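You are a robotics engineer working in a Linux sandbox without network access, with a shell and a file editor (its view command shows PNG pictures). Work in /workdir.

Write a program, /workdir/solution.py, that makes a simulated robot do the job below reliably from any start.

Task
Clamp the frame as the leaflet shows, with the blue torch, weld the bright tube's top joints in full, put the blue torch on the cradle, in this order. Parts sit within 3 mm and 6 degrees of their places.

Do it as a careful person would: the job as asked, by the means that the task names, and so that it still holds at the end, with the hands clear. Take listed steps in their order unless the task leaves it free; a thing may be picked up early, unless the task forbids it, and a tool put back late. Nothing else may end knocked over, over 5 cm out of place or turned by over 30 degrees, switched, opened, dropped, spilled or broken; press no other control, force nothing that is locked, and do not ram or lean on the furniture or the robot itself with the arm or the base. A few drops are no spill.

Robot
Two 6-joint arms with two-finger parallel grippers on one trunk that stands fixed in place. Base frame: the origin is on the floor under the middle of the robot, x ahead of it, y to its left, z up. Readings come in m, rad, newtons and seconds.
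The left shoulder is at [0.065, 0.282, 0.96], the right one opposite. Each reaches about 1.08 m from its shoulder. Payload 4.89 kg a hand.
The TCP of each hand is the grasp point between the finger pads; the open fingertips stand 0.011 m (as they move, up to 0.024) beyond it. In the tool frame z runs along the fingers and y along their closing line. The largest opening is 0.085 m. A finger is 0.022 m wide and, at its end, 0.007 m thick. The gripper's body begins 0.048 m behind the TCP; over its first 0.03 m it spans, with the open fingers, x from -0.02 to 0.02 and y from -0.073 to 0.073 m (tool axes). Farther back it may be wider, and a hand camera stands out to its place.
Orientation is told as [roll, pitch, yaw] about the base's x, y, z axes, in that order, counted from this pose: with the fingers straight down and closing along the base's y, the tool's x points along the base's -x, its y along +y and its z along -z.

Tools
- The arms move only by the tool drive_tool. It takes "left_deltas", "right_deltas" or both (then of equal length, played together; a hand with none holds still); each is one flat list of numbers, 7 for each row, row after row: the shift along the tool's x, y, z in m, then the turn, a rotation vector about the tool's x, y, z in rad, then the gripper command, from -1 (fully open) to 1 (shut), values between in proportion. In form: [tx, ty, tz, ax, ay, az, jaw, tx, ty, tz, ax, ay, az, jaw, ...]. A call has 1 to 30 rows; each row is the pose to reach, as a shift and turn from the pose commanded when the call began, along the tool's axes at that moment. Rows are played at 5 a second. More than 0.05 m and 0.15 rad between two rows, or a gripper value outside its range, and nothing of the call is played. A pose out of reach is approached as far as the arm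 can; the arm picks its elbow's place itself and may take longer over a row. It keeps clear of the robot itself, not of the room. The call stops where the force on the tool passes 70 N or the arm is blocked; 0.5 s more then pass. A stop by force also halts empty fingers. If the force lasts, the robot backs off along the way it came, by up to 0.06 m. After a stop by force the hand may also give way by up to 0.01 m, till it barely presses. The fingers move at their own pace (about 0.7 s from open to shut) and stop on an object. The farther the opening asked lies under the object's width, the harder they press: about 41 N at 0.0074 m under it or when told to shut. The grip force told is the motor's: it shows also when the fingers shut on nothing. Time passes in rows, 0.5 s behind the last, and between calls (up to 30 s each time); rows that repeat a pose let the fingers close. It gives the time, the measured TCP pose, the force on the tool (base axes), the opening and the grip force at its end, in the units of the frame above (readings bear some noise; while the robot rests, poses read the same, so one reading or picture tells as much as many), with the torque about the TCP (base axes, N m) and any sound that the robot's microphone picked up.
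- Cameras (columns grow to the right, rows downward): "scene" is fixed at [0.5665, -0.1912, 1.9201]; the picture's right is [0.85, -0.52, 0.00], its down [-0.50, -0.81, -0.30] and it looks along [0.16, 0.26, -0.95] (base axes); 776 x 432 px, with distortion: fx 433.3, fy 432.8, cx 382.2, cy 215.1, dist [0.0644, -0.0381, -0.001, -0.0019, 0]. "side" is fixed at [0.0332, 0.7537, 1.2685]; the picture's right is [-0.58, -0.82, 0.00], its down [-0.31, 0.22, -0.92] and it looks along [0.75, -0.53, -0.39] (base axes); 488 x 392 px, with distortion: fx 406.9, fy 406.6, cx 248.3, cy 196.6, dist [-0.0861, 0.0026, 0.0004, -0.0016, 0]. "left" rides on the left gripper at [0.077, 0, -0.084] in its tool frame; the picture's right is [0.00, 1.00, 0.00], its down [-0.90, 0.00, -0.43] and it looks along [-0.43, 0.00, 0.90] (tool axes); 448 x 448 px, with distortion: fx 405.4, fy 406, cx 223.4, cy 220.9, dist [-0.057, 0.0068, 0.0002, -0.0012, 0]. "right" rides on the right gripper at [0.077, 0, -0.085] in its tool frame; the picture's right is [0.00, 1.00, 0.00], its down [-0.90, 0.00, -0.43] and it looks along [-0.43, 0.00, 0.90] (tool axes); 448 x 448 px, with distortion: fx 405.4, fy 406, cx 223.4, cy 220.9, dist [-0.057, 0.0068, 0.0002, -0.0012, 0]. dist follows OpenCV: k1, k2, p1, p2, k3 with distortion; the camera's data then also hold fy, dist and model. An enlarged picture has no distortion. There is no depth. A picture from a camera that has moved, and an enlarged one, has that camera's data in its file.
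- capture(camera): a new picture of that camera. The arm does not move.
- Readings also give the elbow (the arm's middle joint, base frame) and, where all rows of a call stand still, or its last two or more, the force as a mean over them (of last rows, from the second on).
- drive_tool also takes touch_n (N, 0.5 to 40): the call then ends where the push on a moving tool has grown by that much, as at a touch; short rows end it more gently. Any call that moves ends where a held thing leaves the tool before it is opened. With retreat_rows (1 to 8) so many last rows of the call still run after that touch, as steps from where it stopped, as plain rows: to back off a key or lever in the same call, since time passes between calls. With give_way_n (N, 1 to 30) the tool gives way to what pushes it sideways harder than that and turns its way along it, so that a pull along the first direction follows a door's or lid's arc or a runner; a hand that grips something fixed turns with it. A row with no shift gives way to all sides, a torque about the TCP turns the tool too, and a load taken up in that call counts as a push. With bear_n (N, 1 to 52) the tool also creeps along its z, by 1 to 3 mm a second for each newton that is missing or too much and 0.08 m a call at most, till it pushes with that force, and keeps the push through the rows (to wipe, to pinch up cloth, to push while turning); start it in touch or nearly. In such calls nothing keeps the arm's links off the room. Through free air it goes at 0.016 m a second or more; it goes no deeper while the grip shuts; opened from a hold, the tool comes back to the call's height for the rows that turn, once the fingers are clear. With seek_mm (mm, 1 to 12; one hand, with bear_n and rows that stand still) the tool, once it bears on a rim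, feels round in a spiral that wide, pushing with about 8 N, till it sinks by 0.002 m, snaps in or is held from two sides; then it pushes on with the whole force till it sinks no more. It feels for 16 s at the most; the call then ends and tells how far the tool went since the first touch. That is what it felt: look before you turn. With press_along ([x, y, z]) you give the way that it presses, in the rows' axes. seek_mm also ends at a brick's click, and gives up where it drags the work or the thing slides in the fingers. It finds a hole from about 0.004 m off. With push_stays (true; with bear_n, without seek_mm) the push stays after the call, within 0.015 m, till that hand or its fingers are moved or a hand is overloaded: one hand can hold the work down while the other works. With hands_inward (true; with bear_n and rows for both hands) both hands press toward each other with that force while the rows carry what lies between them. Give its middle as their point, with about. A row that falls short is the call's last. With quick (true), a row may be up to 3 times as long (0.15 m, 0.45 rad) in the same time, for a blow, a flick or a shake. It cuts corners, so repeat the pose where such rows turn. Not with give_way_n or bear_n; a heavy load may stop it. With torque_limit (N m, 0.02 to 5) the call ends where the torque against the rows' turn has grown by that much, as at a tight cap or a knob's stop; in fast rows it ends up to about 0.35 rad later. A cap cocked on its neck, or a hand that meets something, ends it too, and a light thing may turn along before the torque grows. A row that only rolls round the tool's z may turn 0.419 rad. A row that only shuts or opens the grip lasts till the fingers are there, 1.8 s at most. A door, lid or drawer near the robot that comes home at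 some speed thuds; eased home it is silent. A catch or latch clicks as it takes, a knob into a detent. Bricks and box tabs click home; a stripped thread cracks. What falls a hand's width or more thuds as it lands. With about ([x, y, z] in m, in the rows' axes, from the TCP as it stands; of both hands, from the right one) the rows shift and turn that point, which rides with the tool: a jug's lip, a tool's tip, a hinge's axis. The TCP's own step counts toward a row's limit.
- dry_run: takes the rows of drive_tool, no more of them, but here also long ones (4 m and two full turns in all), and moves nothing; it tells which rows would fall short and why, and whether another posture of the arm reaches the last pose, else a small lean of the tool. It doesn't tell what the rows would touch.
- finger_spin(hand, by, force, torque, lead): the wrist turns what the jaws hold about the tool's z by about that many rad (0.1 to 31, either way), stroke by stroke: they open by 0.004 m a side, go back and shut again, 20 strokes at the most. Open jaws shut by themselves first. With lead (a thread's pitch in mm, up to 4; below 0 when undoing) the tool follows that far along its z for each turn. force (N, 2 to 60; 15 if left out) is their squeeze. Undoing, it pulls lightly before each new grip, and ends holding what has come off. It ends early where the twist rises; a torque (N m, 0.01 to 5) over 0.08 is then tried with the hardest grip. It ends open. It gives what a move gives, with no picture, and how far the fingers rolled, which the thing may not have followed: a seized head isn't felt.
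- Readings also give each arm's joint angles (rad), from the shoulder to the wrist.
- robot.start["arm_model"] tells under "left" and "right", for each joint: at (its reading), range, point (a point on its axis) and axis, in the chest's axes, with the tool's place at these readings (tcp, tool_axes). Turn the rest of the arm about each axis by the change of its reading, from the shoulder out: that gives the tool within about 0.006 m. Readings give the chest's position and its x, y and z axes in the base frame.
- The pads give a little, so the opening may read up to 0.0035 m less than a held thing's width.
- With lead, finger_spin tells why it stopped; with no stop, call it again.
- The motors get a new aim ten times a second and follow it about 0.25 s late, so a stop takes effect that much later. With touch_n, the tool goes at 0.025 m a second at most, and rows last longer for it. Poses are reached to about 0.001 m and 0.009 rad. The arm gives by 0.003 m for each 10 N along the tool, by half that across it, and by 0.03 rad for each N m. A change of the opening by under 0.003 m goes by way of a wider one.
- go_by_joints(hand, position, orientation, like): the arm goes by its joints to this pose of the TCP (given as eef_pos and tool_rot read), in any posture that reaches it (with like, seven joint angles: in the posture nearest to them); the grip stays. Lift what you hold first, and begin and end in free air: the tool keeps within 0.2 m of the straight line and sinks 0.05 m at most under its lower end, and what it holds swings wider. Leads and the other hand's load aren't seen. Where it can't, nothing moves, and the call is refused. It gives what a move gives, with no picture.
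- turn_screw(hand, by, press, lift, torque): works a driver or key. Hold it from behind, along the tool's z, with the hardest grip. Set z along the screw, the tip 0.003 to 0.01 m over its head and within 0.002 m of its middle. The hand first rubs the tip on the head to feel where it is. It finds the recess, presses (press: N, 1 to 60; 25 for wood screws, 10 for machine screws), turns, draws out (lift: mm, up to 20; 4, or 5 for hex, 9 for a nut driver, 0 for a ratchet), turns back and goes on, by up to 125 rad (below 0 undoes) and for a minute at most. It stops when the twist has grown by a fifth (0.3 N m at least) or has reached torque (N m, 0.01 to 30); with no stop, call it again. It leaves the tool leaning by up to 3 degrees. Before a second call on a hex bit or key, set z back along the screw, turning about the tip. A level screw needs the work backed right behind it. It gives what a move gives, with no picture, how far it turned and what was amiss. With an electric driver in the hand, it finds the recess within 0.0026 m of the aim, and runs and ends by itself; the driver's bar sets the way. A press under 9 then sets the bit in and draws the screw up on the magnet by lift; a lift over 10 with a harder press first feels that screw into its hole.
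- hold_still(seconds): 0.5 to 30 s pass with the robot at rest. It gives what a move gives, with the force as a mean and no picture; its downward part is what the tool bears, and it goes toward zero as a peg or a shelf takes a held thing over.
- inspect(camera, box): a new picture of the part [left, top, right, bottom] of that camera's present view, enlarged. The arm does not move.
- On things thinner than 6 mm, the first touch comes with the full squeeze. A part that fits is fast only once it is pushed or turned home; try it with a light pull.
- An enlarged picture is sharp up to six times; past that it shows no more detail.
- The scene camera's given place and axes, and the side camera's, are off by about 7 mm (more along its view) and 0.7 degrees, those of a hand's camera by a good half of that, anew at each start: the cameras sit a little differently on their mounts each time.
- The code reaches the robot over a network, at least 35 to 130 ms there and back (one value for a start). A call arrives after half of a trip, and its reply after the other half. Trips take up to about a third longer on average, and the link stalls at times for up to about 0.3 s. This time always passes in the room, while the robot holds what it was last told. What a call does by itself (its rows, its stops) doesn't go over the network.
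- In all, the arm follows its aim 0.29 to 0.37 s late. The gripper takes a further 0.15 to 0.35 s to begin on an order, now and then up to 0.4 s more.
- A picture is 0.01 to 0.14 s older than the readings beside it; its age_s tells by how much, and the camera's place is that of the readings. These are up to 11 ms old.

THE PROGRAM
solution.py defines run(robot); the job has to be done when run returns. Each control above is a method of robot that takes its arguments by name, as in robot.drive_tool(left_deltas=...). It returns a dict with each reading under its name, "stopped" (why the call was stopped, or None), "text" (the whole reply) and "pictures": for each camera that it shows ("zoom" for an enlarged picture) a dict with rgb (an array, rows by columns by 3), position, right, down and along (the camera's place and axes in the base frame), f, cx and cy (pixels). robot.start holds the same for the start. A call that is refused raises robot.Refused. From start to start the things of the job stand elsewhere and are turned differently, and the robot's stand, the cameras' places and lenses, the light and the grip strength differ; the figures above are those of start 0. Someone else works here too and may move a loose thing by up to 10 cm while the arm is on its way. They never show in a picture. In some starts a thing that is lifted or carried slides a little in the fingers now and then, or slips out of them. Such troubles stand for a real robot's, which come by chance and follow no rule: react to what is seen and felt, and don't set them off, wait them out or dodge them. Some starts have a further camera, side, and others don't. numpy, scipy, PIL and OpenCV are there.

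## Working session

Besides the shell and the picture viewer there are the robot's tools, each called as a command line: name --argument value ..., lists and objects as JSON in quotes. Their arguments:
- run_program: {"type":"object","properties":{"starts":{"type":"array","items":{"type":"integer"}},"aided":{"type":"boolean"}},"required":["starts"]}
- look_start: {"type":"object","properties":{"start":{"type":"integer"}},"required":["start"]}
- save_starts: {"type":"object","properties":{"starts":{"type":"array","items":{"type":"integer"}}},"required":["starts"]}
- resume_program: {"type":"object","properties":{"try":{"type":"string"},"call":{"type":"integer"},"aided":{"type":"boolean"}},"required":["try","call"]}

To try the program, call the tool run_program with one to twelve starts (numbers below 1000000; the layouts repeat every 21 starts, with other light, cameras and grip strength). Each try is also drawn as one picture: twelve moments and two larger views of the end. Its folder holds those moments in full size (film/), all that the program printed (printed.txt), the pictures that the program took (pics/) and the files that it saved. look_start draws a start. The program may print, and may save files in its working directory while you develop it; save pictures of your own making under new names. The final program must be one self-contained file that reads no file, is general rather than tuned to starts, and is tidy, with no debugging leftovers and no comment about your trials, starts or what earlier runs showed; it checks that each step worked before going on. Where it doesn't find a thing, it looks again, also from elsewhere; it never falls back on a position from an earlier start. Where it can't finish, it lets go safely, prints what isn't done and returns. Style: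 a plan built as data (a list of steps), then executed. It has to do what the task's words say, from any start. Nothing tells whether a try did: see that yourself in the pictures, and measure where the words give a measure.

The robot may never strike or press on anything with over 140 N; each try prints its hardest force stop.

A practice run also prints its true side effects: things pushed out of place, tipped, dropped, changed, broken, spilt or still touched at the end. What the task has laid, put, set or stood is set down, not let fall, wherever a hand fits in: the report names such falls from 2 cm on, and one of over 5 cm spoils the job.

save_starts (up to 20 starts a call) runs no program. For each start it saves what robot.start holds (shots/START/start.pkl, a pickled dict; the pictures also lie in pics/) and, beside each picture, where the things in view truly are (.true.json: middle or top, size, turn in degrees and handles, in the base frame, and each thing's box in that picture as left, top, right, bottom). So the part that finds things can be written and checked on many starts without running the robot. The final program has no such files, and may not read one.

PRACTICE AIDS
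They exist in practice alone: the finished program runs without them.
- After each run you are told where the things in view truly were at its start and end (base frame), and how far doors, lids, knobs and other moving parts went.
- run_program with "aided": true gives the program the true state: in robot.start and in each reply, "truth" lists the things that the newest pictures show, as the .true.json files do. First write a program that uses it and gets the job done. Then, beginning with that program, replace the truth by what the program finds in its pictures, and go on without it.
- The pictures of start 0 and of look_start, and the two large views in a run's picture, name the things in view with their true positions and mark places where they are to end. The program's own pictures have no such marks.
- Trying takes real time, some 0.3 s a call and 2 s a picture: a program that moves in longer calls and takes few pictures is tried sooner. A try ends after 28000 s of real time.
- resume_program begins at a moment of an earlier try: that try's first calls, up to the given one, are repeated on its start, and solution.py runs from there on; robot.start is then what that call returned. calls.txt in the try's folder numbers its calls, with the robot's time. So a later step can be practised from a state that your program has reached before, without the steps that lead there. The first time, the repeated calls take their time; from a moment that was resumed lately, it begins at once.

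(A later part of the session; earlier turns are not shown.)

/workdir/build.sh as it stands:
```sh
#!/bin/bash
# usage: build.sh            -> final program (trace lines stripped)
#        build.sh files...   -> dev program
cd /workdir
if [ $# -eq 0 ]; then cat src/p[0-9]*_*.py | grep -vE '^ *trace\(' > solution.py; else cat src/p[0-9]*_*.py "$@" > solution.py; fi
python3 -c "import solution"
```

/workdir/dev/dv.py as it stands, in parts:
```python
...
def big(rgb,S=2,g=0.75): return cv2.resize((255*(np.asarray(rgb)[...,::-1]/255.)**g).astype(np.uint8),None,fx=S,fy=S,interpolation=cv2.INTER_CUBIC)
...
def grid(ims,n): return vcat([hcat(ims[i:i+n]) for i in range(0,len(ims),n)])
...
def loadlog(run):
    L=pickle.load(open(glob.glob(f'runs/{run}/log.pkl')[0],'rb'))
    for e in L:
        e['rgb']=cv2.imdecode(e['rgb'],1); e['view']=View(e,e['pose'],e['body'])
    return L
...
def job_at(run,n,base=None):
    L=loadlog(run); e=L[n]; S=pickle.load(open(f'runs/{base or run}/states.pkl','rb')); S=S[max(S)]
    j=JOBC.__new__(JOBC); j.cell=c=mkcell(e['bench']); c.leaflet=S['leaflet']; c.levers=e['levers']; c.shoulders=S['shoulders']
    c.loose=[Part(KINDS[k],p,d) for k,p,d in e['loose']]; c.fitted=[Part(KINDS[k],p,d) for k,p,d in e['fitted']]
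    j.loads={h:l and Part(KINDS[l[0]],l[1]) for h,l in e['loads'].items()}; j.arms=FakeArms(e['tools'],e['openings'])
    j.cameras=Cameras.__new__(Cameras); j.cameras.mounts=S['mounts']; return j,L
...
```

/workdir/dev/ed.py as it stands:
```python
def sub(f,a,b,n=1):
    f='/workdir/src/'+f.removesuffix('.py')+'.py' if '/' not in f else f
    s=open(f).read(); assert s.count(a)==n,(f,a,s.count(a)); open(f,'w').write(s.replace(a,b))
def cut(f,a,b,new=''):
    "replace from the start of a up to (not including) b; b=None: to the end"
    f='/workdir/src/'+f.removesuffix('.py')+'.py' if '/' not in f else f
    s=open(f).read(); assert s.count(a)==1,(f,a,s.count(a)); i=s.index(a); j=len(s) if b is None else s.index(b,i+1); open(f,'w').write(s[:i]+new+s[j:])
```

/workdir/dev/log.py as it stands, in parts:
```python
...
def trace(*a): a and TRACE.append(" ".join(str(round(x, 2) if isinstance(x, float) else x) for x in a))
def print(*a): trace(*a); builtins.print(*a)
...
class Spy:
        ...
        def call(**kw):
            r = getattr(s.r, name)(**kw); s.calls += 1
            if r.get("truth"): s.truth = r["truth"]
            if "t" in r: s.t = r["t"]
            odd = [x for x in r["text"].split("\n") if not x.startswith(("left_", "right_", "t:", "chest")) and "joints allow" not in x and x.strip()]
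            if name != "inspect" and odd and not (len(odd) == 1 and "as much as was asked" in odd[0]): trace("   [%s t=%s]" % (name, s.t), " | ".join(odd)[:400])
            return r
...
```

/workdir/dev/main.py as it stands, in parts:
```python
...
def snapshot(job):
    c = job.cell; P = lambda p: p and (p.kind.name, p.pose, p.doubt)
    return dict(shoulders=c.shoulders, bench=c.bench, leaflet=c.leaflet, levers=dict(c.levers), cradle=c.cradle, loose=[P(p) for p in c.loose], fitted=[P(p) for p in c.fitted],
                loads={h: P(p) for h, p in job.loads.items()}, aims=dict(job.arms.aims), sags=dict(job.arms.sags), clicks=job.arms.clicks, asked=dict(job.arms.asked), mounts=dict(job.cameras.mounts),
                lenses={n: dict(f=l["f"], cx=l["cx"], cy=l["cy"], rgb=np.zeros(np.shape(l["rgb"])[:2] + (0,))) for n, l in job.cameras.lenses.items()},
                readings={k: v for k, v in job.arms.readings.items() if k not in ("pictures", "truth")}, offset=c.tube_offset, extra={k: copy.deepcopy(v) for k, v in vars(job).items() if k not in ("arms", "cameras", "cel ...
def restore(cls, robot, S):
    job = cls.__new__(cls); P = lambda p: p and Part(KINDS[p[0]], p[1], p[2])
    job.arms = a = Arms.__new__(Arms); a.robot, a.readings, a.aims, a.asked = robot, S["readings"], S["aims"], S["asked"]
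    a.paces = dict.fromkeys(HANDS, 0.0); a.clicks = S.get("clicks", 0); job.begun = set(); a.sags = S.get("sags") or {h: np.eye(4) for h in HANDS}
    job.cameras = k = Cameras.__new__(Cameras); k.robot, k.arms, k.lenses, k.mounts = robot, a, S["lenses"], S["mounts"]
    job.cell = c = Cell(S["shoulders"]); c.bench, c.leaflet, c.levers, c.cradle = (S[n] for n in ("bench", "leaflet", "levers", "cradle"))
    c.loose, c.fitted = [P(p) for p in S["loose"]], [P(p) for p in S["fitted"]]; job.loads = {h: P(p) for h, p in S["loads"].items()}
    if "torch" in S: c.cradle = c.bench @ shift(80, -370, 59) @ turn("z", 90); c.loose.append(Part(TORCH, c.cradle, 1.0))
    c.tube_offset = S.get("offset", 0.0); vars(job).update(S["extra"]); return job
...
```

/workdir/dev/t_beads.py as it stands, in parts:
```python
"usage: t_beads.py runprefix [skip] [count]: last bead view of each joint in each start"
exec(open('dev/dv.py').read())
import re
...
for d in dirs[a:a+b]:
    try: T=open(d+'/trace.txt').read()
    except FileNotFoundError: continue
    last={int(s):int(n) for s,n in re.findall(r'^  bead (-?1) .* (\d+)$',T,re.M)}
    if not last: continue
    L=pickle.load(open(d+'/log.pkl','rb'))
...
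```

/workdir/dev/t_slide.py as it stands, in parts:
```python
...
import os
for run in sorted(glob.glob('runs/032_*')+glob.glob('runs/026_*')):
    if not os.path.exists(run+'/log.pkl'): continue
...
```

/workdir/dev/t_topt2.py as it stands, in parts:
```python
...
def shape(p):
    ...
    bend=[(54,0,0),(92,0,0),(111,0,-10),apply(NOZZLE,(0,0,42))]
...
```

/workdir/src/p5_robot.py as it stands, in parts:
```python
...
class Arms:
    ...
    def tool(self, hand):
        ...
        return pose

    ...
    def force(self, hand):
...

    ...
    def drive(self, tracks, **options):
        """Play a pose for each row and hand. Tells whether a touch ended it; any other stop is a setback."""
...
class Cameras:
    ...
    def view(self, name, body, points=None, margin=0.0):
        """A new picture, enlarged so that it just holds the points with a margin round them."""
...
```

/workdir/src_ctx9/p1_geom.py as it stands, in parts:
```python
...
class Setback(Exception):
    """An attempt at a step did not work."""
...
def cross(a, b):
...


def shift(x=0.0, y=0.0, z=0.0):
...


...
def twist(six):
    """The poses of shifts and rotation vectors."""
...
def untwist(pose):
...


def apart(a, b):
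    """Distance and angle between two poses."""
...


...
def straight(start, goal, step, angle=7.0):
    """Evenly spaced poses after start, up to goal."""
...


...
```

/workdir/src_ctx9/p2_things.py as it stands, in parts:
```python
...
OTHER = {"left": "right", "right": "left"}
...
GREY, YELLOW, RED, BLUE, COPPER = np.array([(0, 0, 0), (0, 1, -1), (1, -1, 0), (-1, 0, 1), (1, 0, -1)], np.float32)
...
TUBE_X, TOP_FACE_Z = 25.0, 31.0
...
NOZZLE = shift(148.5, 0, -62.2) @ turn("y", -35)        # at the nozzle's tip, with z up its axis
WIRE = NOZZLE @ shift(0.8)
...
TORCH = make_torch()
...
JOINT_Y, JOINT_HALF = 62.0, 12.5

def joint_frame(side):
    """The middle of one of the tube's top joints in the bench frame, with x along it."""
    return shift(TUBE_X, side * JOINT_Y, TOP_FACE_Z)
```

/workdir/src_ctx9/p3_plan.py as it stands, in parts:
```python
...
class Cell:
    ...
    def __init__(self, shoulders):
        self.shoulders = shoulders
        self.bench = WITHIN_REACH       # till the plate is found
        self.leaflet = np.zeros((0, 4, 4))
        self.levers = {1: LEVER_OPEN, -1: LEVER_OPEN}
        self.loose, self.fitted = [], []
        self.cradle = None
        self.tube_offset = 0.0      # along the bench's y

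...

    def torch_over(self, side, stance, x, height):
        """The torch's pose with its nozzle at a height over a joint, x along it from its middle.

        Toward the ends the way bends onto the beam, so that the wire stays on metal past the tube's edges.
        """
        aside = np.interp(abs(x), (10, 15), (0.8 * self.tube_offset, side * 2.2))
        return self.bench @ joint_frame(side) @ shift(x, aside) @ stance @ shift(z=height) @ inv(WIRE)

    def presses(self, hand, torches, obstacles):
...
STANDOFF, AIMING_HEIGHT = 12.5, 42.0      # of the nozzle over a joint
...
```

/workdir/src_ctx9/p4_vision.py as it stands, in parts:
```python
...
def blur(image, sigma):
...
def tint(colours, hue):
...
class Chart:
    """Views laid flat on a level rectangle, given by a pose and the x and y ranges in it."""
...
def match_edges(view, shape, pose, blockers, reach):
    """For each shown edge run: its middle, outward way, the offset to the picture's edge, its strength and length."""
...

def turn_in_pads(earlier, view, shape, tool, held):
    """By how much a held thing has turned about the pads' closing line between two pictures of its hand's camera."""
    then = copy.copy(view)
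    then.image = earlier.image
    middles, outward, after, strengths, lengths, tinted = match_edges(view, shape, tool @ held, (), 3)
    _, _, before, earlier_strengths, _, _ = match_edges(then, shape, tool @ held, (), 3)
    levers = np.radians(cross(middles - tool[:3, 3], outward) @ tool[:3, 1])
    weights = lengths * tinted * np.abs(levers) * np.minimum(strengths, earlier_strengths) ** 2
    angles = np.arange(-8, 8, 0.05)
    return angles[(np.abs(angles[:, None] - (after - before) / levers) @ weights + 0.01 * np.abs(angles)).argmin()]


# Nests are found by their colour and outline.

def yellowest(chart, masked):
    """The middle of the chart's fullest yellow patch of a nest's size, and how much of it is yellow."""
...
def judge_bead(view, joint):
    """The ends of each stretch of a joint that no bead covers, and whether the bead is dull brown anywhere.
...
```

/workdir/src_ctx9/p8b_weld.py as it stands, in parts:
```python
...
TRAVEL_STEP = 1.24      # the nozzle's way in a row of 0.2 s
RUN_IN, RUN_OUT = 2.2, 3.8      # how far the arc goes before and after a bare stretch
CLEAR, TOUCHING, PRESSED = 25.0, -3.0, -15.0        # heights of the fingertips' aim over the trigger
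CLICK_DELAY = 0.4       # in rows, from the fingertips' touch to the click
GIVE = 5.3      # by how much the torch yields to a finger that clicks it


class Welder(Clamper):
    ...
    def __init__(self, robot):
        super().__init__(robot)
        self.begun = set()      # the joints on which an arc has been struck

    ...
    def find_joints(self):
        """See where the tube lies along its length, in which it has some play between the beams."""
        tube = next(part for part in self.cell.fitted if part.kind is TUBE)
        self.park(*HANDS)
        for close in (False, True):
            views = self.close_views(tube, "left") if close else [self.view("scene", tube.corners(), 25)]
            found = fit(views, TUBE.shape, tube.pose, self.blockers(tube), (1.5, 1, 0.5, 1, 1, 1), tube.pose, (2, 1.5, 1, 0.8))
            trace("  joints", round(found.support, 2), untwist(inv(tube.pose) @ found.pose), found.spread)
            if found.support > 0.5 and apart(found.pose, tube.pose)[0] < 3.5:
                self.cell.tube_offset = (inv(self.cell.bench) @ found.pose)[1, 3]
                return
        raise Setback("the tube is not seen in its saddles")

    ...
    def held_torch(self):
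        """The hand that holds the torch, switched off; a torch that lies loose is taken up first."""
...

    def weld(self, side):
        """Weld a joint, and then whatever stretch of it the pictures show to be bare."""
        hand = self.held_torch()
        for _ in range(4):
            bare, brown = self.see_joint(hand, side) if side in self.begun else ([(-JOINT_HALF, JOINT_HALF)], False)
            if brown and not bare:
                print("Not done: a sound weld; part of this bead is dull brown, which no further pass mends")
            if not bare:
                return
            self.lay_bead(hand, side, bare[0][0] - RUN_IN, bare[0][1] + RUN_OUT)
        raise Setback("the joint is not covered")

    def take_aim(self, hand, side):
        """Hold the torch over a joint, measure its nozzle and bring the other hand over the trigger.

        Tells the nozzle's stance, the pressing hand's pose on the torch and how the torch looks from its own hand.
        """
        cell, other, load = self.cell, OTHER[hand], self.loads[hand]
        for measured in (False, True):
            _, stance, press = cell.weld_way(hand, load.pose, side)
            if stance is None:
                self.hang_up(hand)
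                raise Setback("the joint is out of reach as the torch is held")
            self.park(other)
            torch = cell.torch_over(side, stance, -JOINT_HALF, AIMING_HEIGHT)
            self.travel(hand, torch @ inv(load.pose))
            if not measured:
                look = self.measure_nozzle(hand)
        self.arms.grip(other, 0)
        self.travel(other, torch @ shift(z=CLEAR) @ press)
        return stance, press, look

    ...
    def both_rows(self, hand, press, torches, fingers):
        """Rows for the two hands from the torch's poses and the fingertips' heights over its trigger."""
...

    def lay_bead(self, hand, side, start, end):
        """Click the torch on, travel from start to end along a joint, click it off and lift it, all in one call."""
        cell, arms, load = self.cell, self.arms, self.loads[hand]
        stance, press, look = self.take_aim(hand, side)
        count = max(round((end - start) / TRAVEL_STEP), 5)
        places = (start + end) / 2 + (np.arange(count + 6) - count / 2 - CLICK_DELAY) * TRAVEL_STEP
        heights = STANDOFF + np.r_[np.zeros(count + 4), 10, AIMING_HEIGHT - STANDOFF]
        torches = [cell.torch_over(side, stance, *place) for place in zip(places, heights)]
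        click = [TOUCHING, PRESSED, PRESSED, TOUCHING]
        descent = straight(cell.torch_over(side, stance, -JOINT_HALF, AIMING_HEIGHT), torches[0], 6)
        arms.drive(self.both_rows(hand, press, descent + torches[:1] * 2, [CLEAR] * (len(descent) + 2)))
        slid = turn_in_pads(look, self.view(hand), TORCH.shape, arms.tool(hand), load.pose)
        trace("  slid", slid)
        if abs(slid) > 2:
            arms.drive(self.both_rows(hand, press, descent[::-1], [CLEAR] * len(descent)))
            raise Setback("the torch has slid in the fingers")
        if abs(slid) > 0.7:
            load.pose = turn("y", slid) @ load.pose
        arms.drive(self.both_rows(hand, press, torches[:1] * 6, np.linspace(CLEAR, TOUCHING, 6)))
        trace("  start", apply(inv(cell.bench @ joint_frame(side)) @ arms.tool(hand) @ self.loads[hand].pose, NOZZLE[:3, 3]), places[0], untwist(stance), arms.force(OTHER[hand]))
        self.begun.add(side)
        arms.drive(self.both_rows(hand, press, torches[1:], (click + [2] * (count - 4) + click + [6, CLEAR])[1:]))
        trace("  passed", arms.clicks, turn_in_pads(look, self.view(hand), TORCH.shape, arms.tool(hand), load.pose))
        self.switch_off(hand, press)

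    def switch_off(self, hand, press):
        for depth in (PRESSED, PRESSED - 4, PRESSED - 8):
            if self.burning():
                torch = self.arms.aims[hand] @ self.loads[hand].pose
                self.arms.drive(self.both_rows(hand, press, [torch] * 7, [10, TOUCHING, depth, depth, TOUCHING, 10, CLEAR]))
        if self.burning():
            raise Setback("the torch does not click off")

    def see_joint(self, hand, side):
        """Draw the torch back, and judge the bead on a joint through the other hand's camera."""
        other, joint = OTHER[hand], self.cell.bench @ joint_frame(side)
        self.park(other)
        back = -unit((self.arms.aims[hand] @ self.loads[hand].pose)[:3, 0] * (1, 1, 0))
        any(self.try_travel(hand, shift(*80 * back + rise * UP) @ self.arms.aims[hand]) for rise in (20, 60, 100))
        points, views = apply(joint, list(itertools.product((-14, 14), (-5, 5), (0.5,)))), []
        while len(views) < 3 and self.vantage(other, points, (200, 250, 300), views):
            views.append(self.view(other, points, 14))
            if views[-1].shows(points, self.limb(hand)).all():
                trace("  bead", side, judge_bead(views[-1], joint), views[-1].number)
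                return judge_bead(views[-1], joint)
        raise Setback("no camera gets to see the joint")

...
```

```bash
cd /workdir; python3 - <<'EOF'
exec(open('dev/ed.py').read())
cut('p4_vision','def turn_in_pads','\n\n# Nests are found','''def slide_in_pads(earlier, view, shape, tool, held):
    """How a held thing has moved in the tool frame between two pictures of its hand's camera."""
    then = copy.copy(view)
    then.image = earlier.image
    middles, outward, after, strengths, lengths, tinted = match_edges(view, shape, tool @ held, (), 3)
    _, _, before, earlier_strengths, _, _ = match_edges(then, shape, tool @ held, (), 3)
    levers = np.c_[outward @ tool[:3, :3], np.radians(cross(middles - tool[:3, 3], outward) @ tool[:3, :3])]
    trust, moved = lengths / 6 * tinted * np.minimum(strengths, earlier_strengths) ** 2, np.zeros(6)
    for noise in (0.5, 0.3, 0.2, 0.1, 0.1, 0.1):
        misses = ((after - before - levers @ moved) / noise) ** 2
        weights = trust / (1 + misses) / (1 + misses / 16) / noise ** 2
        normal = levers.T * weights @ levers + np.diag(np.power((1, 0.3, 1, 0.3, 3, 0.3), -2.0))
        moved = np.linalg.solve(normal, levers.T @ (weights * (after - before)))
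    return twist(moved)
''')
cut('p8b_weld','    def lay_bead','    def switch_off','''    def poise(self, hand, side, x):
        """Bring the nozzle down over a place on a joint; should the torch slide on the way, take aim anew."""
        cell, arms, load = self.cell, self.arms, self.loads[hand]
        for tolerance in (2.0, 3.0, 5.0):
            stance, press, look = self.take_aim(hand, side)
            low = cell.torch_over(side, stance, x, STANDOFF)
            descent = straight(cell.torch_over(side, stance, -JOINT_HALF, AIMING_HEIGHT), low, 6) + [low]
            arms.drive(self.both_rows(hand, press, descent, [CLEAR] * len(descent)))
            slid = slide_in_pads(look, self.view(hand), TORCH.shape, arms.tool(hand), load.pose)
            trace("  slid", untwist(inv(load.pose @ NOZZLE) @ slid @ load.pose @ NOZZLE))
            if apart(load.pose @ NOZZLE, slid @ load.pose @ NOZZLE)[0] < tolerance:
                return stance, press
            arms.drive(self.both_rows(hand, press, descent[::-1], [CLEAR] * len(descent)))
        raise Setback("the torch keeps sliding in the fingers")

    def lay_bead(self, hand, side, start, end):
        """Click the torch on, travel from start to end along a joint, click it off and lift it, all in one call."""
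        cell, arms = self.cell, self.arms
        count = max(round((end - start) / TRAVEL_STEP), 5)
        places = (start + end) / 2 + (np.arange(count + 6) - count / 2 - CLICK_DELAY) * TRAVEL_STEP
        heights = STANDOFF + np.r_[np.zeros(count + 4), 10, AIMING_HEIGHT - STANDOFF]
        stance, press = self.poise(hand, side, places[0])
        torches = [cell.torch_over(side, stance, *place) for place in zip(places, heights)]
        click = [TOUCHING, PRESSED, PRESSED, TOUCHING]
        arms.drive(self.both_rows(hand, press, torches[:1] * 6, np.linspace(CLEAR, TOUCHING, 6)))
        trace("  start", untwist(inv(torches[0] @ NOZZLE) @ arms.tool(hand) @ self.loads[hand].pose @ NOZZLE), untwist(stance), arms.force(OTHER[hand]))
        self.begun.add(side)
        arms.drive(self.both_rows(hand, press, torches[1:], (click + [2] * (count - 4) + click + [6, CLEAR])[1:]))
        trace("  passed", arms.clicks, self.view(hand).number)
        self.switch_off(hand, press)

''')
EOF
grep -n "turn_in_pads" src/*.py; sed -n 1,150p src/p4_vision.py
```

```text
# ------------------------------------------------------------------------------------------ vision

VIVID = 0.36        # the tint from which a colour counts


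def blur(image, sigma):
    return cv2.GaussianBlur(image, (0, 0), sigma)


def lookup(image, pixels):
    """The image's values between its pixels."""
    values = [ndimage.map_coordinates(layer, (pixels[..., 1], pixels[..., 0]), order=1, mode="nearest")
              for layer in np.atleast_3d(image).transpose(2, 0, 1)]
    return values[0] if image.ndim == 2 else np.stack(values, axis=-1)


def tint(colours, hue):
    return (colours * hue).sum(-1) / ((colours * np.abs(hue)).sum(-1) + 20)


class View:
    """An undistorted picture with its camera's pose and the robot's own boxes at that moment."""

    def __init__(self, picture, pose, body):
        self.image = np.asarray(picture["rgb"], np.float32)
        self.focal, self.centre = picture["f"], np.array([picture["cx"], picture["cy"]]) - 0.5
        self.size = np.array(self.image.shape[1::-1])
        self.pose, self.body = pose, body[~inside(pose[None, :3, 3], body)[:, 0]]

    @property
    def eye(self):
        return self.pose[:3, 3]

    def project(self, points):
        local = (points - self.eye) @ self.pose[:3, :3]
        return self.focal * local[..., :2] / np.maximum(local[..., 2:], 1) + self.centre

    def on_level(self, pixels, height):
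        """Where the pixels' rays meet a level plane."""
        rays = np.insert((pixels - self.centre) / self.focal, 2, 1, axis=-1) @ self.pose[:3, :3].T
        return self.eye + rays * (height - self.eye[2]) / rays[..., 2:]

    def pixel_size(self, point):
        return (point - self.eye) @ self.pose[:3, 2] / self.focal

    def shows(self, points, blockers=()):
        pixels = self.project(points)
        boxes = np.array([*self.body, *blockers])
        return ((pixels > 2) & (pixels < self.size - 3)).all(-1) & ~hidden(self.eye, points, boxes)

    def cover(self, boxes):
        """The pixels that boxes take up."""
        mask = np.zeros(self.image.shape[:2], np.uint8)
        for corners in (apply(one, CORNERS) for one in boxes):
            if ((corners - self.eye) @ self.pose[:3, 2]).min() > 5:
                cv2.fillConvexPoly(mask, cv2.convexHull(self.project(corners).round().astype(np.int32)), 1)
        return mask


class Chart:
    """Views laid flat on a level rectangle, given by a pose and the x and y ranges in it."""

    def __init__(self, views, pose, xs, ys, pitch):
        self.pose, self.pitch = pose @ shift(xs[0], ys[0]), pitch
        cells = np.meshgrid(np.arange((xs[1] - xs[0]) / pitch), np.arange((ys[1] - ys[0]) / pitch))
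        points = self.point(np.stack(cells, axis=-1))
        self.image = np.zeros(points.shape, np.float32)
        self.sources = np.full(points.shape[:2], -1)
        self.maps = [(view, view.project(points).astype(np.float32)) for view in views]
        for number, (view, pixels) in enumerate(self.maps):
            fine = pitch / view.pixel_size(points.mean((0, 1)))
            image = blur(view.image, 0.4 * fine) if fine > 1.2 else view.image
            shown = cv2.remap(1 - view.cover(view.body), pixels, None, cv2.INTER_NEAREST) > 0
            shown &= ((pixels >= 1) & (pixels <= view.size - 2)).all(-1)
            self.image[shown] = cv2.remap(image, pixels, None, cv2.INTER_CUBIC)[shown].clip(0, 255)
            self.sources[shown] = number
        self.valid = self.sources >= 0

    def point(self, cells):
        return apply(self.pose, np.insert(np.asarray(cells, float) * self.pitch, 2, 0, axis=-1))

    def free(self, boxes):
        """The cells that show something other than these boxes."""
        return np.any([(cv2.remap(view.cover(boxes), pixels, None, cv2.INTER_NEAREST) == 0) & (self.sources == number)
                       for number, (view, pixels) in enumerate(self.maps)], axis=0)


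# The fixture plate is found, and the cameras are calibrated, by the plate's sixteen holes.

def dark_spots(view, level, span):
    """Points on a level where the view shows round dark spots of the holes' size."""
    pitch = max(0.7 * view.pixel_size(level[:3, 3]), 0.5)
    chart = Chart([view], level, (-span, span), (-span, span), pitch)
    grey = chart.image.mean(2)
    width = int(20 / pitch) | 1
    ground = cv2.morphologyEx(grey, cv2.MORPH_CLOSE, cv2.getStructuringElement(cv2.MORPH_ELLIPSE, (width, width)))
    dark = np.clip((0.85 - grey / (ground + 1)) / 0.3, 0, 1) * (ground > np.median(grey[chart.valid]) * 0.7)
    labels, _ = ndimage.label(dark > 0.3)
    spots = []
    for index, window in enumerate(ndimage.find_objects(labels), 1):
        rows, columns = np.nonzero(labels[window] == index)
        if not 45 < len(rows) * pitch ** 2 < 190 or not chart.valid[window].all():
            continue
        cells = np.c_[columns + window[1].start, rows + window[0].start]
        weights = dark[cells[:, 1], cells[:, 0]]
        spread = np.linalg.eigvalsh(np.cov(cells.T, aweights=weights))
        if spread[0] > (0.75 - 0.15 * pitch) * spread[1]:
            spots.append(chart.point(np.average(cells, axis=0, weights=weights)))
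    return np.array(spots).reshape(-1, 3)


def find_holes(view, level, span):
    """The numbers and pixels of the plate's holes in a view, and the bench pose that they suggest."""
    spots = dark_spots(view, level, span)
    seen, pattern = spots[:, 0] + 1j * spots[:, 1], HOLES[:, 0] + 1j * HOLES[:, 1]
    best = (0, None, None)
    for (one, other), (a, b) in itertools.product(itertools.permutations(seen, 2), ((0, 15), (3, 12), (5, 10), (6, 9))):
        scale = (other - one) / (pattern[b] - pattern[a])
        if 0.85 < abs(scale) < 1.15 and scale.real > 0:
            middle = (one + other) / 2
            misses = np.abs(middle + scale * pattern[:, None] - seen).min(1)
            best = max(best, (np.maximum(1 - misses / 6, 0).sum(), middle, scale), key=lambda option: option[0])
    if best[0] < 9.5:
        return None
    _, middle, scale = best
    misses = np.abs(middle + scale * pattern[:, None] - seen)
    numbers = np.nonzero(misses.min(1) < 4)[0]
    centre = view.eye + (np.array([middle.real, middle.imag, level[2, 3]]) - view.eye) / abs(scale)
    return numbers, view.project(spots[misses.argmin(1)[numbers]]), shift(*centre) @ turn("z", np.angle(scale, deg=True))


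def calibrate(sightings, bench):
    """The bench pose and each camera's correction from (camera, view, hole numbers, pixels)."""
    cameras = sorted({camera for camera, *_ in sightings})
    spreads = np.array([[8.0] * 3 + [0.7] * 3 if camera == "scene" else [4.0] * 3 + [0.4] * 3 for camera in cameras])

    def unpack(values):
        return (shift(*values[:3]) @ bench @ turn("z", values[3]),
                dict(zip(cameras, map(twist, values[4:].reshape(-1, 6)))))

    def misses(values):
        pose, corrections = unpack(values)
        errors = [values[4:] / spreads.ravel()]
        for camera, view, numbers, pixels in sightings:
            points = apply(view.pose @ inv(view.pose @ corrections[camera]) @ pose, HOLES[numbers])
            errors.append(((view.project(points) - pixels) * view.pixel_size(pose[:3, 3]) / 0.5).ravel())
        return np.concatenate(errors)
```

```bash
cd /workdir; sed -n 272,460p src/p4_vision.py
```

```text
# Nests are found by their colour and outline.

def yellowest(chart, masked):
    """The middle of the chart's fullest yellow patch of a nest's size, and how much of it is yellow."""
    yellow = (tint(chart.image, YELLOW) > VIVID) & (chart.image[..., 1] > 35) & chart.free(masked)
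    _, share, _, cell = cv2.minMaxLoc(blur(yellow.astype(np.float32), 13 / chart.pitch))
    return chart.point(cell), share


class NestMap:
    """A view's surroundings of a point at one cell a mm: 1 where yellow, -1 where not, 0 where unknown."""
    HALF = 64

    def __init__(self, view, point, blockers, yellow):
        self.view, self.scale, self.middle = view, view.pixel_size(point), view.project(point)
        cells = np.stack(np.meshgrid(*[np.arange(-self.HALF, self.HALF + 1)] * 2), axis=-1)
        pixels = self.middle + cells / self.scale
        high = tint(lookup(blur(view.image, max(0.4 / self.scale, 0.3)), pixels), YELLOW)
        near = view.on_level(pixels, point[2] + 12).reshape(-1, 3)
        known = view.shows(near, grown(blockers, 1.0)).reshape(high.shape)
        self.values = (np.clip((high - VIVID) / 0.08, -1, 1) * known).astype(np.float32)
        self.values[(lookup(view.cover(yellow), pixels) > 0) & (self.values > 0)] = 0

    def outline(self, pose, half):
        def cells(points):
            return cv2.convexHull((((self.view.project(points) - self.middle) * self.scale + half) * 8).astype(np.int32))

        mask = np.zeros((2 * half + 1,) * 2, np.float32)
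        for piece in NEST.shape.pieces:
            cv2.fillConvexPoly(mask, cells(apply(pose, piece)), 1, shift=3)
        if pose[:3, 2] @ (self.view.eye - pose[:3, 3]) < 0:
            for pin in NEST_PINS:
                cv2.fillConvexPoly(mask, cells(apply(pose, pin)), -0.7, shift=3)
        return mask

    def best_place(self, pose):
        """The agreement at the outline's best place, and the pixel to which the map's middle moves for it."""
        _, value, _, cell = cv2.minMaxLoc(cv2.matchTemplate(self.values, self.outline(pose, 36), cv2.TM_CCORR))
        return value, self.middle + (np.array(cell) + 36 - self.HALF) / self.scale

    def agreement(self, pose):
        return (self.values * self.outline(pose, self.HALF)).sum()


def nearest_point(views, pixels, guess, slack):
    """The point that the views see at these pixels, drawn weakly toward a guess."""
    weights = np.diag(np.power(slack, -2.0))
    normal, pull = weights, weights @ guess
    for view, pixel in zip(views, pixels):
        way = unit(view.on_level(pixel, guess[2]) - view.eye)
        across = np.eye(3) - np.outer(way, way)
        normal, pull = normal + across, pull + across @ view.eye
    return np.linalg.solve(normal, pull)


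def find_nest(views, point, blockers, yellow, attitudes, slack):
    """The fit of a nest near a point, tried from some attitudes, and the share of its outline that is yellow."""
    maps = [NestMap(view, point, blockers, yellow) for view in views]
    options = []
    for attitude in attitudes:
        values, pixels = zip(*(one.best_place(shift(*point) @ attitude @ shift(*-NEST.shape.middle)) for one in maps))
        options.append((sum(values), attitude, pixels))
    fits = []
    for _, attitude, pixels in sorted(options, key=lambda option: -option[0])[:3 + len(options) // 50]:
        start = shift(*nearest_point(views, pixels, point, slack[:3])) @ attitude @ shift(*-NEST.shape.middle)
        fits.append(fit(views, NEST.shape, start, blockers, slack, reaches=(4, 3, 2.5, 2, 1.5, 1, 0.8)))

    def merit(found):
        return sum(one.agreement(found.pose) for one in maps) / (1500 * len(maps))

    best = max(fits, key=lambda found: merit(found) + found.support)
    return best, merit(best)


UPRIGHT = [turn("z", yaw) for yaw in range(0, 360, 15)]
ON_ITS_PINS = [yaw @ turn("x", roll) for yaw in UPRIGHT for roll in (0, 36, -36)]
ANY_WAY_UP = [yaw @ frame(np.zeros(3), up, (1, 0.01, 0.3)).T for yaw in UPRIGHT
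              for up in itertools.product((-1, 0, 1), repeat=3) if any(up)]


# Bars are found by their straight edges.

def bar_poses(chart, kind, masked, count):
    """The likeliest poses of a bar whose top face lies in the chart, with scores."""
    length, bright = kind.outer[0, 0] * 2 / chart.pitch, kind is TUBE
    half, end = int(round(12 / chart.pitch)), int(round(length / 2))
    valid = (cv2.erode(chart.valid.astype(np.uint8), np.ones((5, 5))) * chart.free(masked)).astype(np.float32)
    grey = np.log(chart.image.mean(2) + 10)
    grey -= blur(grey * valid, 50 / chart.pitch) / (blur(valid, 50 / chart.pitch) + 1e-6)
    size = int(np.hypot(*grey.shape))
    best, angles = np.zeros(grey.shape, np.float32), np.zeros(grey.shape)
    for angle in np.arange(0, 180, 2.5):
        warp = cv2.getRotationMatrix2D((grey.shape[1] / 2, grey.shape[0] / 2), angle, 1)
        warp[:, 2] += (size - np.array(grey.shape[::-1])) / 2
        level, seen = (cv2.warpAffine(layer, warp, (size, size)) for layer in (grey, valid))
        sides, ends = (np.abs(cv2.blur(cv2.Sobel(level, cv2.CV_32F, *way) * seen, window))
                       for way, window in (((0, 1), (end // 2, 1)), ((1, 0), (1, 2 * half - 2))))
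        sides = cv2.dilate(sides / (sides + 0.5), np.ones((2, 1)))
        ends = cv2.dilate(ends / (ends + 0.5), np.ones((1, 2)))
        sides = cv2.blur(sides, (3 * end // 2, 1))
        inner = cv2.blur(level * seen, (2 * end - 2, 2 * half - 4))
        one, other = np.roll(sides, half, 0), np.roll(sides, -half, 0)
        score = 0.6 * np.sqrt(np.maximum(one * other, 0)) + 0.2 * (np.roll(ends, end, 1) + np.roll(ends, -end, 1))
        score *= np.clip(0.6 + 3 * (inner - 0.15 if bright else 0.05 - inner), 0, 1)
        score = cv2.warpAffine(score, warp, grey.shape[::-1], flags=cv2.WARP_INVERSE_MAP | cv2.INTER_LINEAR)
        angles[score > best] = angle
        best = np.maximum(best, score)
    found = []
    for _ in range(count):
        _, score, _, cell = cv2.minMaxLoc(best)
        angle = angles[cell[::-1]]
        found.append((score, shift(*chart.point(cell) - chart.pose[:3, 3]) @ chart.pose @ turn("z", angle) @ shift(z=-12.5)))
        cv2.fillConvexPoly(best, cv2.boxPoints((cell, (1.6 * length, 3.6 * half), angle)).astype(np.int32), 0)
    return found


def find_propped_bar(views, kind, pose, blockers, eye):
    """The fit of a bar that looked from the eye as if it lay at a pose, but whose ends may be higher or lower."""
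    ends = apply(pose, np.outer((-1, 1), kind.outer[:3, 0]))
    rises = np.array(list(itertools.product(np.arange(-36, 73, 4.0), repeat=2)))[..., None]
    ends = ends + (eye - ends) * rises / (eye - ends)[:, 2:]
    ways = unit(ends[:, 1] - ends[:, 0])
    poses = frame(ends.mean(1), UP - ways[:, 2:] * ways, ways)[np.abs(ways[:, 2]) < 0.55]
    poses = np.concatenate([poses @ shift(along) for along in range(-20, 21, 5)])
    starts = [start for roll in (turn("x", angle) for angle in range(-30, 46, 15))
              for start in rank_poses(views, kind.shape, pose @ roll, poses @ roll, blockers, 2.0)[:3]]
    return max((fit(views, kind.shape, start, blockers, (4, 3, 3, 8, 2, 2), start) for start in starts),
               key=lambda found: found.support)


def patches(image, hue, least=VIVID):
    """The pixels of each patch of a hue that no other hue outdoes, the largest first."""
    tints = tint(blur(image, 0.7), hue)
    labels, _ = ndimage.label((tints > least) & (tints > tint(image, YELLOW) + 0.15))
    found = [np.argwhere(labels[window] == number)[:, ::-1] + (window[1].start, window[0].start)
             for number, window in enumerate(ndimage.find_objects(labels), 1)]
    return sorted(found, key=len, reverse=True)


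def long_axis(points):
    return np.linalg.eigh(np.cov(points.T))[1][:, -1]


def torch_from_above(chart, masked):
    """The pose of a torch whose handle, the largest blue patch, lies level in the chart; the trigger tells its front."""
    image = chart.image * chart.free(masked)[..., None]
    blue, red = ([chart.point(cells) for cells in patches(image, hue)] for hue in (BLUE, RED))
    if not blue or len(blue[0]) * chart.pitch ** 2 < 1500:
        return None
    handle, way = blue[0], long_axis(blue[0])
    middle = handle.mean(0) + way * np.percentile((handle - handle.mean(0)) @ way, (1, 99)).mean()
    trigger = min((points.mean(0) for points in red), key=lambda point: norm(point - middle), default=middle + way)
    return frame(middle, UP, way * np.sign((trigger - middle) @ way)) @ shift(*-HANDLE_MIDDLE)


def judge_bead(view, joint):
    """The ends of each stretch of a joint that no bead covers, and whether the bead is dull brown anywhere.

    A sound bead is a little warmer in colour than the steel, a spoilt one much warmer.
    """
    chart = Chart([view], joint, (-20, 20), (-12, 12), 0.25)
    warmth = tint(blur(chart.image, 1.5), COPPER)
    bead, brown = (ndimage.binary_opening(ndimage.binary_fill_holes(warmth > np.median(warmth) + more), np.ones((size, size)))
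                   for more, size in ((0.045, 7), (0.155, 13)))
    along = np.arange(bead.shape[1]) * chart.pitch - 20
    seam, across = np.abs(np.arange(len(bead)) * chart.pitch - 12) < 1.2, np.abs(along) < JOINT_HALF - 0.7
    bare = along[across & ~bead[seam].any(0)]
    stretches = [(run[0], run[-1]) for run in np.split(bare, 1 + np.nonzero(np.diff(bare) > 8)[0]) if len(run)]
    return stretches, brown[seam][:, across].any()


def leaflet_foot(chart):
    """The pose of the nearest long edge across the chart behind which it gets brighter, and how clear it is."""
    rise = cv2.Sobel(blur(np.log(chart.image.mean(2) + 10), 2 / chart.pitch), cv2.CV_32F, 1, 0) / (8 * chart.pitch)
    rise = np.clip(rise / 0.012, 0, 1) * cv2.erode(chart.valid.astype(np.uint8), np.ones((9, 9)))
    half, options = int(LEAFLET_WIDTH / 2 / chart.pitch), []
    for angle in range(-30, 31):
        end = half * np.array([-np.sin(np.radians(angle)), np.cos(np.radians(angle))])
        line = cv2.line(np.zeros((2 * half + 1,) * 2, np.float32), *np.int32([half - end, half + end]), 1)
        clear = cv2.filter2D(rise, -1, line / line.sum(), borderType=cv2.BORDER_CONSTANT)
        _, score, _, cell = cv2.minMaxLoc(clear - np.arange(clear.shape[1]) * chart.pitch / 700)
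        options.append((score, cell, angle, clear[cell[::-1]]))
    _, cell, angle, clear = max(options)
    return chart.pose @ shift(*np.multiply(cell, chart.pitch)) @ turn("z", angle), clear
```

```bash
cd /workdir; cat dev/t_beads.py; cat > dev/t_x.py <<'EOF'
exec(open('dev/dv.py').read())
import re,os
ims=[]
for run in sorted(glob.glob('runs/032_*')):
    T=open(run+'/trace.txt').read(); L=loadlog(run[5:]); S=pickle.load(open(run+'/states.pkl','rb')); off=S[max(S)]['offset']
    for side,n in re.findall(r'  bead (-?1) .* (\d+)\n',T):
        e=L[int(n)]; joint=e['bench']@joint_frame(int(side))
        chart=Chart([e['view']],joint@shift(z=1.0),(-20,20),(-12,12),0.25)
        warmth=tint(blur(chart.image,1.5),COPPER)
        bead=ndimage.binary_opening(ndimage.binary_fill_holes(warmth>np.median(warmth)+0.045),np.ones((7,7)))
        ys=np.arange(len(bead))*.25-12; xs=np.arange(bead.shape[1])*.25-20
        c=[(ys[bead[:,k]].mean() if bead[:,k].any() else np.nan, bead[:,k].sum()*.25) for k in np.nonzero(np.abs(xs)<11.8)[0]]
        c=np.array(c)
        print(run[9:],side,'off %.1f'%off,'centre',np.nanpercentile(c[:,0],(0,50,100)),'width',np.percentile(c[:,1],(0,50,100)))
        im=big(chart.image.astype(np.uint8),2,.75); cv2.line(im,(60,96),(260,96),(0,255,0),1); cv2.putText(im,run[14:]+' '+side,(4,14),0,.5,(0,255,255),1); ims.append(im)
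cv2.imwrite('m1.png',grid(ims,6))
EOF
timeout 500 python3 dev/t_x.py
```

```text
"usage: t_beads.py runprefix [skip] [count]: last bead view of each joint in each start"
exec(open('dev/dv.py').read())
import re
ims=[]
dirs=sorted(glob.glob(f'runs/{sys.argv[1]}_start*'),key=lambda d:int(d.split('start')[1]))
a=int(sys.argv[2]) if len(sys.argv)>2 else 0; b=int(sys.argv[3]) if len(sys.argv)>3 else 99
for d in dirs[a:a+b]:
    try: T=open(d+'/trace.txt').read()
    except FileNotFoundError: continue
    last={int(s):int(n) for s,n in re.findall(r'^  bead (-?1) .* (\d+)$',T,re.M)}
    if not last: continue
    L=pickle.load(open(d+'/log.pkl','rb'))
    for side in (1,-1):
        if side not in last: ims.append(np.zeros((192,384,3),np.uint8)); continue
        e=L[last[side]]; e['rgb']=cv2.imdecode(e['rgb'],1); v=View(e,e['pose'],e['body'])
        ch=Chart([v],e['bench']@shift(TUBE_X,side*JOINT_Y,TOP_FACE_Z+.5),(-24,24),(-12,12),0.125)
        im=big(ch.image,1,.8)
        for x in (-12.5,12.5): cv2.line(im,(int(192+8*x),5),(int(192+8*x),45),(0,0,255))
        cv2.line(im,(0,96),(30,96),(0,0,255)); cv2.line(im,(354,96),(384,96),(0,0,255))
        cv2.putText(im,f"{d.split('_')[1]} {last[side]} side {side}",(4,186),0,.45,(0,255,255),1); ims.append(im)
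cv2.imwrite('m1.png',grid(ims,4))
start63 1 off 1.6 centre [0.2 0.9 1.2] width [5.8 6.5 7.5]
start63 -1 off 1.6 centre [-0.4  1.8  2.1] width [5.8 6.8 9.5]
start64 1 off 0.5 centre [1.4 1.6 3.1] width [5.8 6.5 7.2]
start64 -1 off 0.5 centre [-0.8  0.9  2.3] width [6.  6.8 9.2]
start65 1 off -0.4 centre [-1.   0.   1.1] width [6.  7.  7.2]
start65 -1 off -0.4 centre [-1.  -0.1  0.2] width [7.  7.8 8.5]
start66 1 off 0.4 centre [-0.8 -0.4  0.1] width [6.5 7.  7.8]
start66 -1 off 0.4 centre [-2.9 -1.9 -1.6] width [6.2 7.  7.8]
start67 1 off -0.3 centre [0.8 1.1 1.5] width [6.2 7.  7.8]
start67 -1 off -0.3 centre [-3.2 -1.9 -1.1] width [5.5 6.5 7.5]
start68 1 off 0.3 centre [-1.2 -0.9 -0.1] width [6.  6.8 7.2]
start68 -1 off 0.3 centre [-1.5 -0.2  0.1] width [6.5 7.  8. ]
start69 1 off 0.7 centre [-0.2  0.2  0.6] width [6.  6.8 7. ]
start69 -1 off 0.7 centre [-0.9  0.4  3.5] width [ 5.2  6.8 13.8]
start70 1 off 0.1 centre [-3.9 -3.4 -2.4] width [5.2 6.5 8. ]
start70 1 off 0.1 centre [-3.5 -2.6 -0.6] width [ 6.   7.  11.5]
start70 -1 off 0.1 centre [-2.1 -0.8  0. ] width [ 6.2  7.2 10.5]
start71 1 off 0.5 centre [6.6 7.1 7.8] width [6.8 7.2 8.8]
start71 1 off 0.5 centre [3.6 4.  5.2] width [11.5 13.  13.8]
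start71 -1 off 0.5 centre [-2.  -1.1 -0.9] width [6.  7.  8.5]
start73 1 off 1.0 centre [1.4 2.  2.5] width [5.8 6.5 7.2]
start73 -1 off 1.0 centre [-1.2  0.6  1.1] width [ 6.   6.5 10.8]
start82 1 off -0.2 centre [0.4 1.  1.4] width [6.  6.5 6.8]
start82 -1 off -0.2 centre [-1.8 -1.  -0.8] width [6.2 7.  8. ]
start83 1 off 1.1 centre [1.  1.4 1.6] width [5.8 7.  7.2]
start83 -1 off 1.1 centre [-1.5  0.6  1. ] width [ 6.   7.  11.8]
```

View /workdir/m1.png

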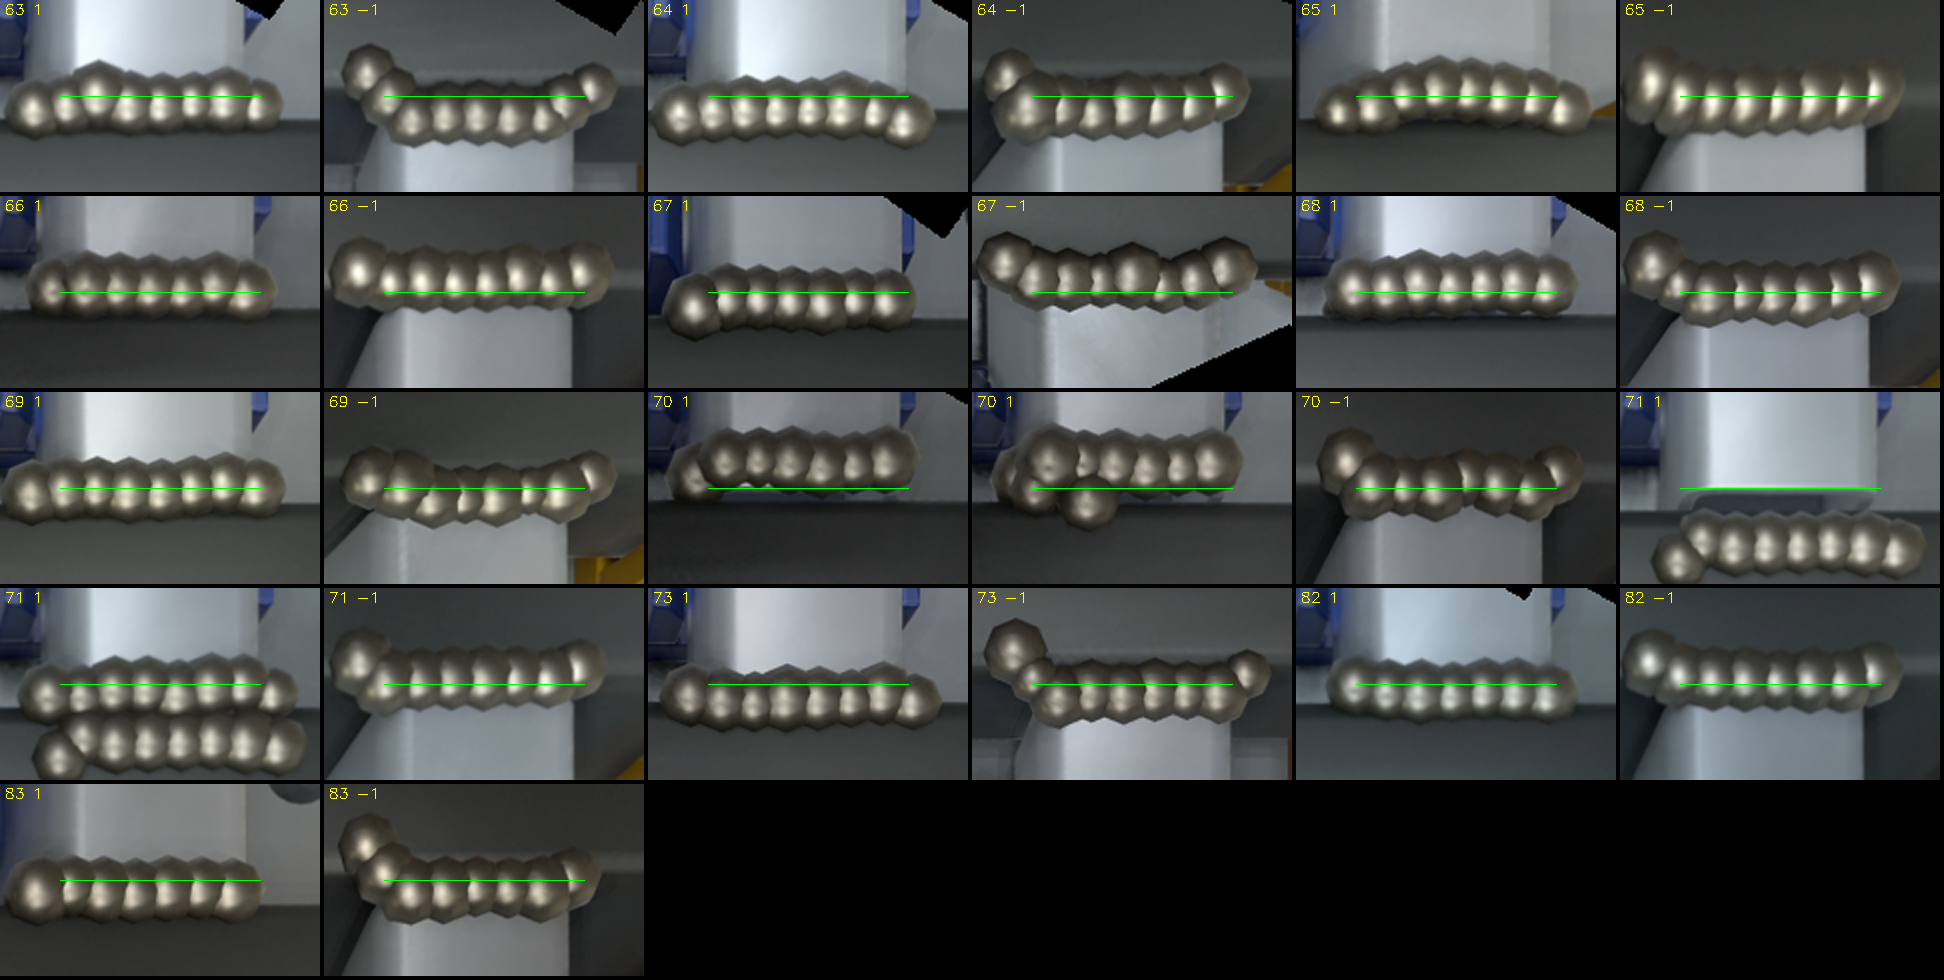

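```bash
cd /workdir; python3 - <<'EOF'
exec(open('dev/ed.py').read())
sub('p4_vision','''    along = np.arange(bead.shape[1]) * chart.pitch - 20
    seam, across = np.abs(np.arange(len(bead)) * chart.pitch - 12) < 1.2, np.abs(along) < JOINT_HALF - 0.7
    bare = along[across & ~bead[seam].any(0)]
''','''    along = np.arange(bead.shape[1]) * chart.pitch - 20
    seam, across = np.abs(np.arange(len(bead)) * chart.pitch - 12) < 0.3, np.abs(along) < JOINT_HALF - 0.7
    bare = along[across & ~bead[seam].all(0)]
''')
sub('p3_plan','''        aside = np.interp(abs(x), (10, 15), (0.8 * self.tube_offset, side * 2.2))
        return self.bench @ joint_frame(side) @ shift(x, aside) @ stance @ shift(z=height) @ inv(WIRE)
''','''        aside = np.interp(abs(x), (10, 15), (0, side * 2.2 - self.joint_offset))
        return self.joint(side) @ shift(x, aside) @ stance @ shift(z=height) @ inv(WIRE)
''')
sub('p3_plan','''    def torch_over(self''','''    def joint(self, side):
        """The middle of one of the tube's top joints, with x along it."""
        return self.bench @ shift(TUBE_X, side * JOINT_Y + self.joint_offset, TOP_FACE_Z)

    def torch_over(self''')
sub('p3_plan','self.tube_offset = 0.0      # along the bench\'s y','self.joint_offset = 0.0     # along the bench\'s y')
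sub('p8b_weld','self.cell.tube_offset = (inv(self.cell.bench) @ found.pose)[1, 3]','self.cell.joint_offset = 0.8 * (inv(self.cell.bench) @ found.pose)[1, 3]')
sub('p8b_weld','self.cell.bench @ joint_frame(side)','self.cell.joint(side)')
cut('p2_things','\n\ndef joint_frame',None,'')
sub('dev/main.py','c.tube_offset','c.joint_offset',2)
s=open('dev/dv.py').read()+'\ndef joint_frame(side): return shift(TUBE_X, side * JOINT_Y, TOP_FACE_Z)\n'; open('dev/dv.py','w').write(s)
EOF
tail -5 src/p2_things.py; grep -n "tube_offset\|joint_frame" src/*.py
cat > dev/t_x.py <<'EOF'
exec(open('dev/dv.py').read())
import re,os
for run in sorted(glob.glob('runs/032_*')+glob.glob('runs/026_*')):
    T=open(run+'/trace.txt').read(); L=loadlog(run[5:]); S=pickle.load(open(run+'/states.pkl','rb')); off=S[max(S)].get('offset',0)
    out=run[5:]
    for side,n in re.findall(r'  bead (-?1) .* (\d+)\n',T):
        e=L[int(n)]; joint=e['bench']@shift(y=.8*off)@joint_frame(int(side))
        st,br=judge_bead(e['view'],joint); out+=f" | {side}: {np.array(st).tolist()} {'BROWN' if br else ''}"
    print(out)
EOF
timeout 500 python3 dev/t_x.py
```

```text
TORCH = make_torch()
HANDLE_MIDDLE, CRADLE_HEIGHT = np.array([-20.0, 0, 0]), TABLE_Z + 91
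NOZZLE_CORNERS = apply(NOZZLE @ box(-8, 8, -8, 8, 0, 42), CORNERS)
JOINT_Y, JOINT_HALF = 62.0, 12.5
026_start10
026_start11 | 1: []  | -1: [[-11.75, 11.75]]  | -1: [] 
026_start12 | 1: []  | -1: [] 
026_start13 | 1: []  | -1: [] 
026_start14 | 1: [[11.25, 11.75]]  | -1: [] 
026_start15 | 1: []  | -1: [] 
026_start16 | 1: []  | -1: [] 
026_start17 | 1: []  | -1: [] 
026_start18 | 1: []  | -1: [] 
026_start19
026_start20
032_start63 | 1: []  | -1: [] 
032_start64 | 1: []  | -1: [] 
032_start65 | 1: []  | -1: [] 
032_start66 | 1: []  | -1: [[3.0, 11.75]] 
032_start67 | 1: []  | -1: [] 
032_start68 | 1: []  | -1: [] 
032_start69 | 1: []  | -1: [] 
032_start70 | 1: [[-10.75, 11.75]]  | 1: [[-1.25, 11.75]]  | -1: [] 
032_start71 | 1: [[-11.75, 11.75]]  | 1: []  | -1: [] 
032_start73 | 1: []  | -1: [] 
032_start82 | 1: []  | -1: [] 
032_start83 | 1: []  | -1: [] 
```

```bash
cd /workdir; python3 - <<'EOF'
exec(open('dev/ed.py').read())
cut('p8b_weld','    def weld(self, side)','    def take_aim','''    def weld(self, side):
        """Weld a joint, and then whatever stretch of it the pictures show to be bare."""
        hand = self.held_torch()
        bare, brown = self.see_joint(hand, side) if self.passes[side] else ([(-JOINT_HALF, JOINT_HALF)], False)
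        while bare and self.passes[side] < MOST_PASSES:
            self.lay_bead(hand, side, bare[0][0] - RUN_IN, bare[0][1] + RUN_OUT)
            bare, brown = self.see_joint(hand, side)
        if bare or brown:
            print(f"Not done: a sound weld; part of this joint looks {'bare' if bare else 'dull brown'}")

''')
sub('p8b_weld','self.begun = set()      # the joints on which an arc has been struck','self.passes = {1: 0, -1: 0}     # for each joint')
sub('p8b_weld','self.begun.add(side)','self.passes[side] += 1')
sub('p8b_weld','''GIVE = 5.3      # by how much the torch yields to a finger that clicks it
''','''GIVE = 5.3      # by how much the torch yields to a finger that clicks it
MOST_PASSES = 4
''')
sub('dev/main.py','job.begun = set()','job.passes = {1: 0, -1: 0}')
EOF
./build.sh dev/log.py dev/main.py
```

```text
(no output)
```

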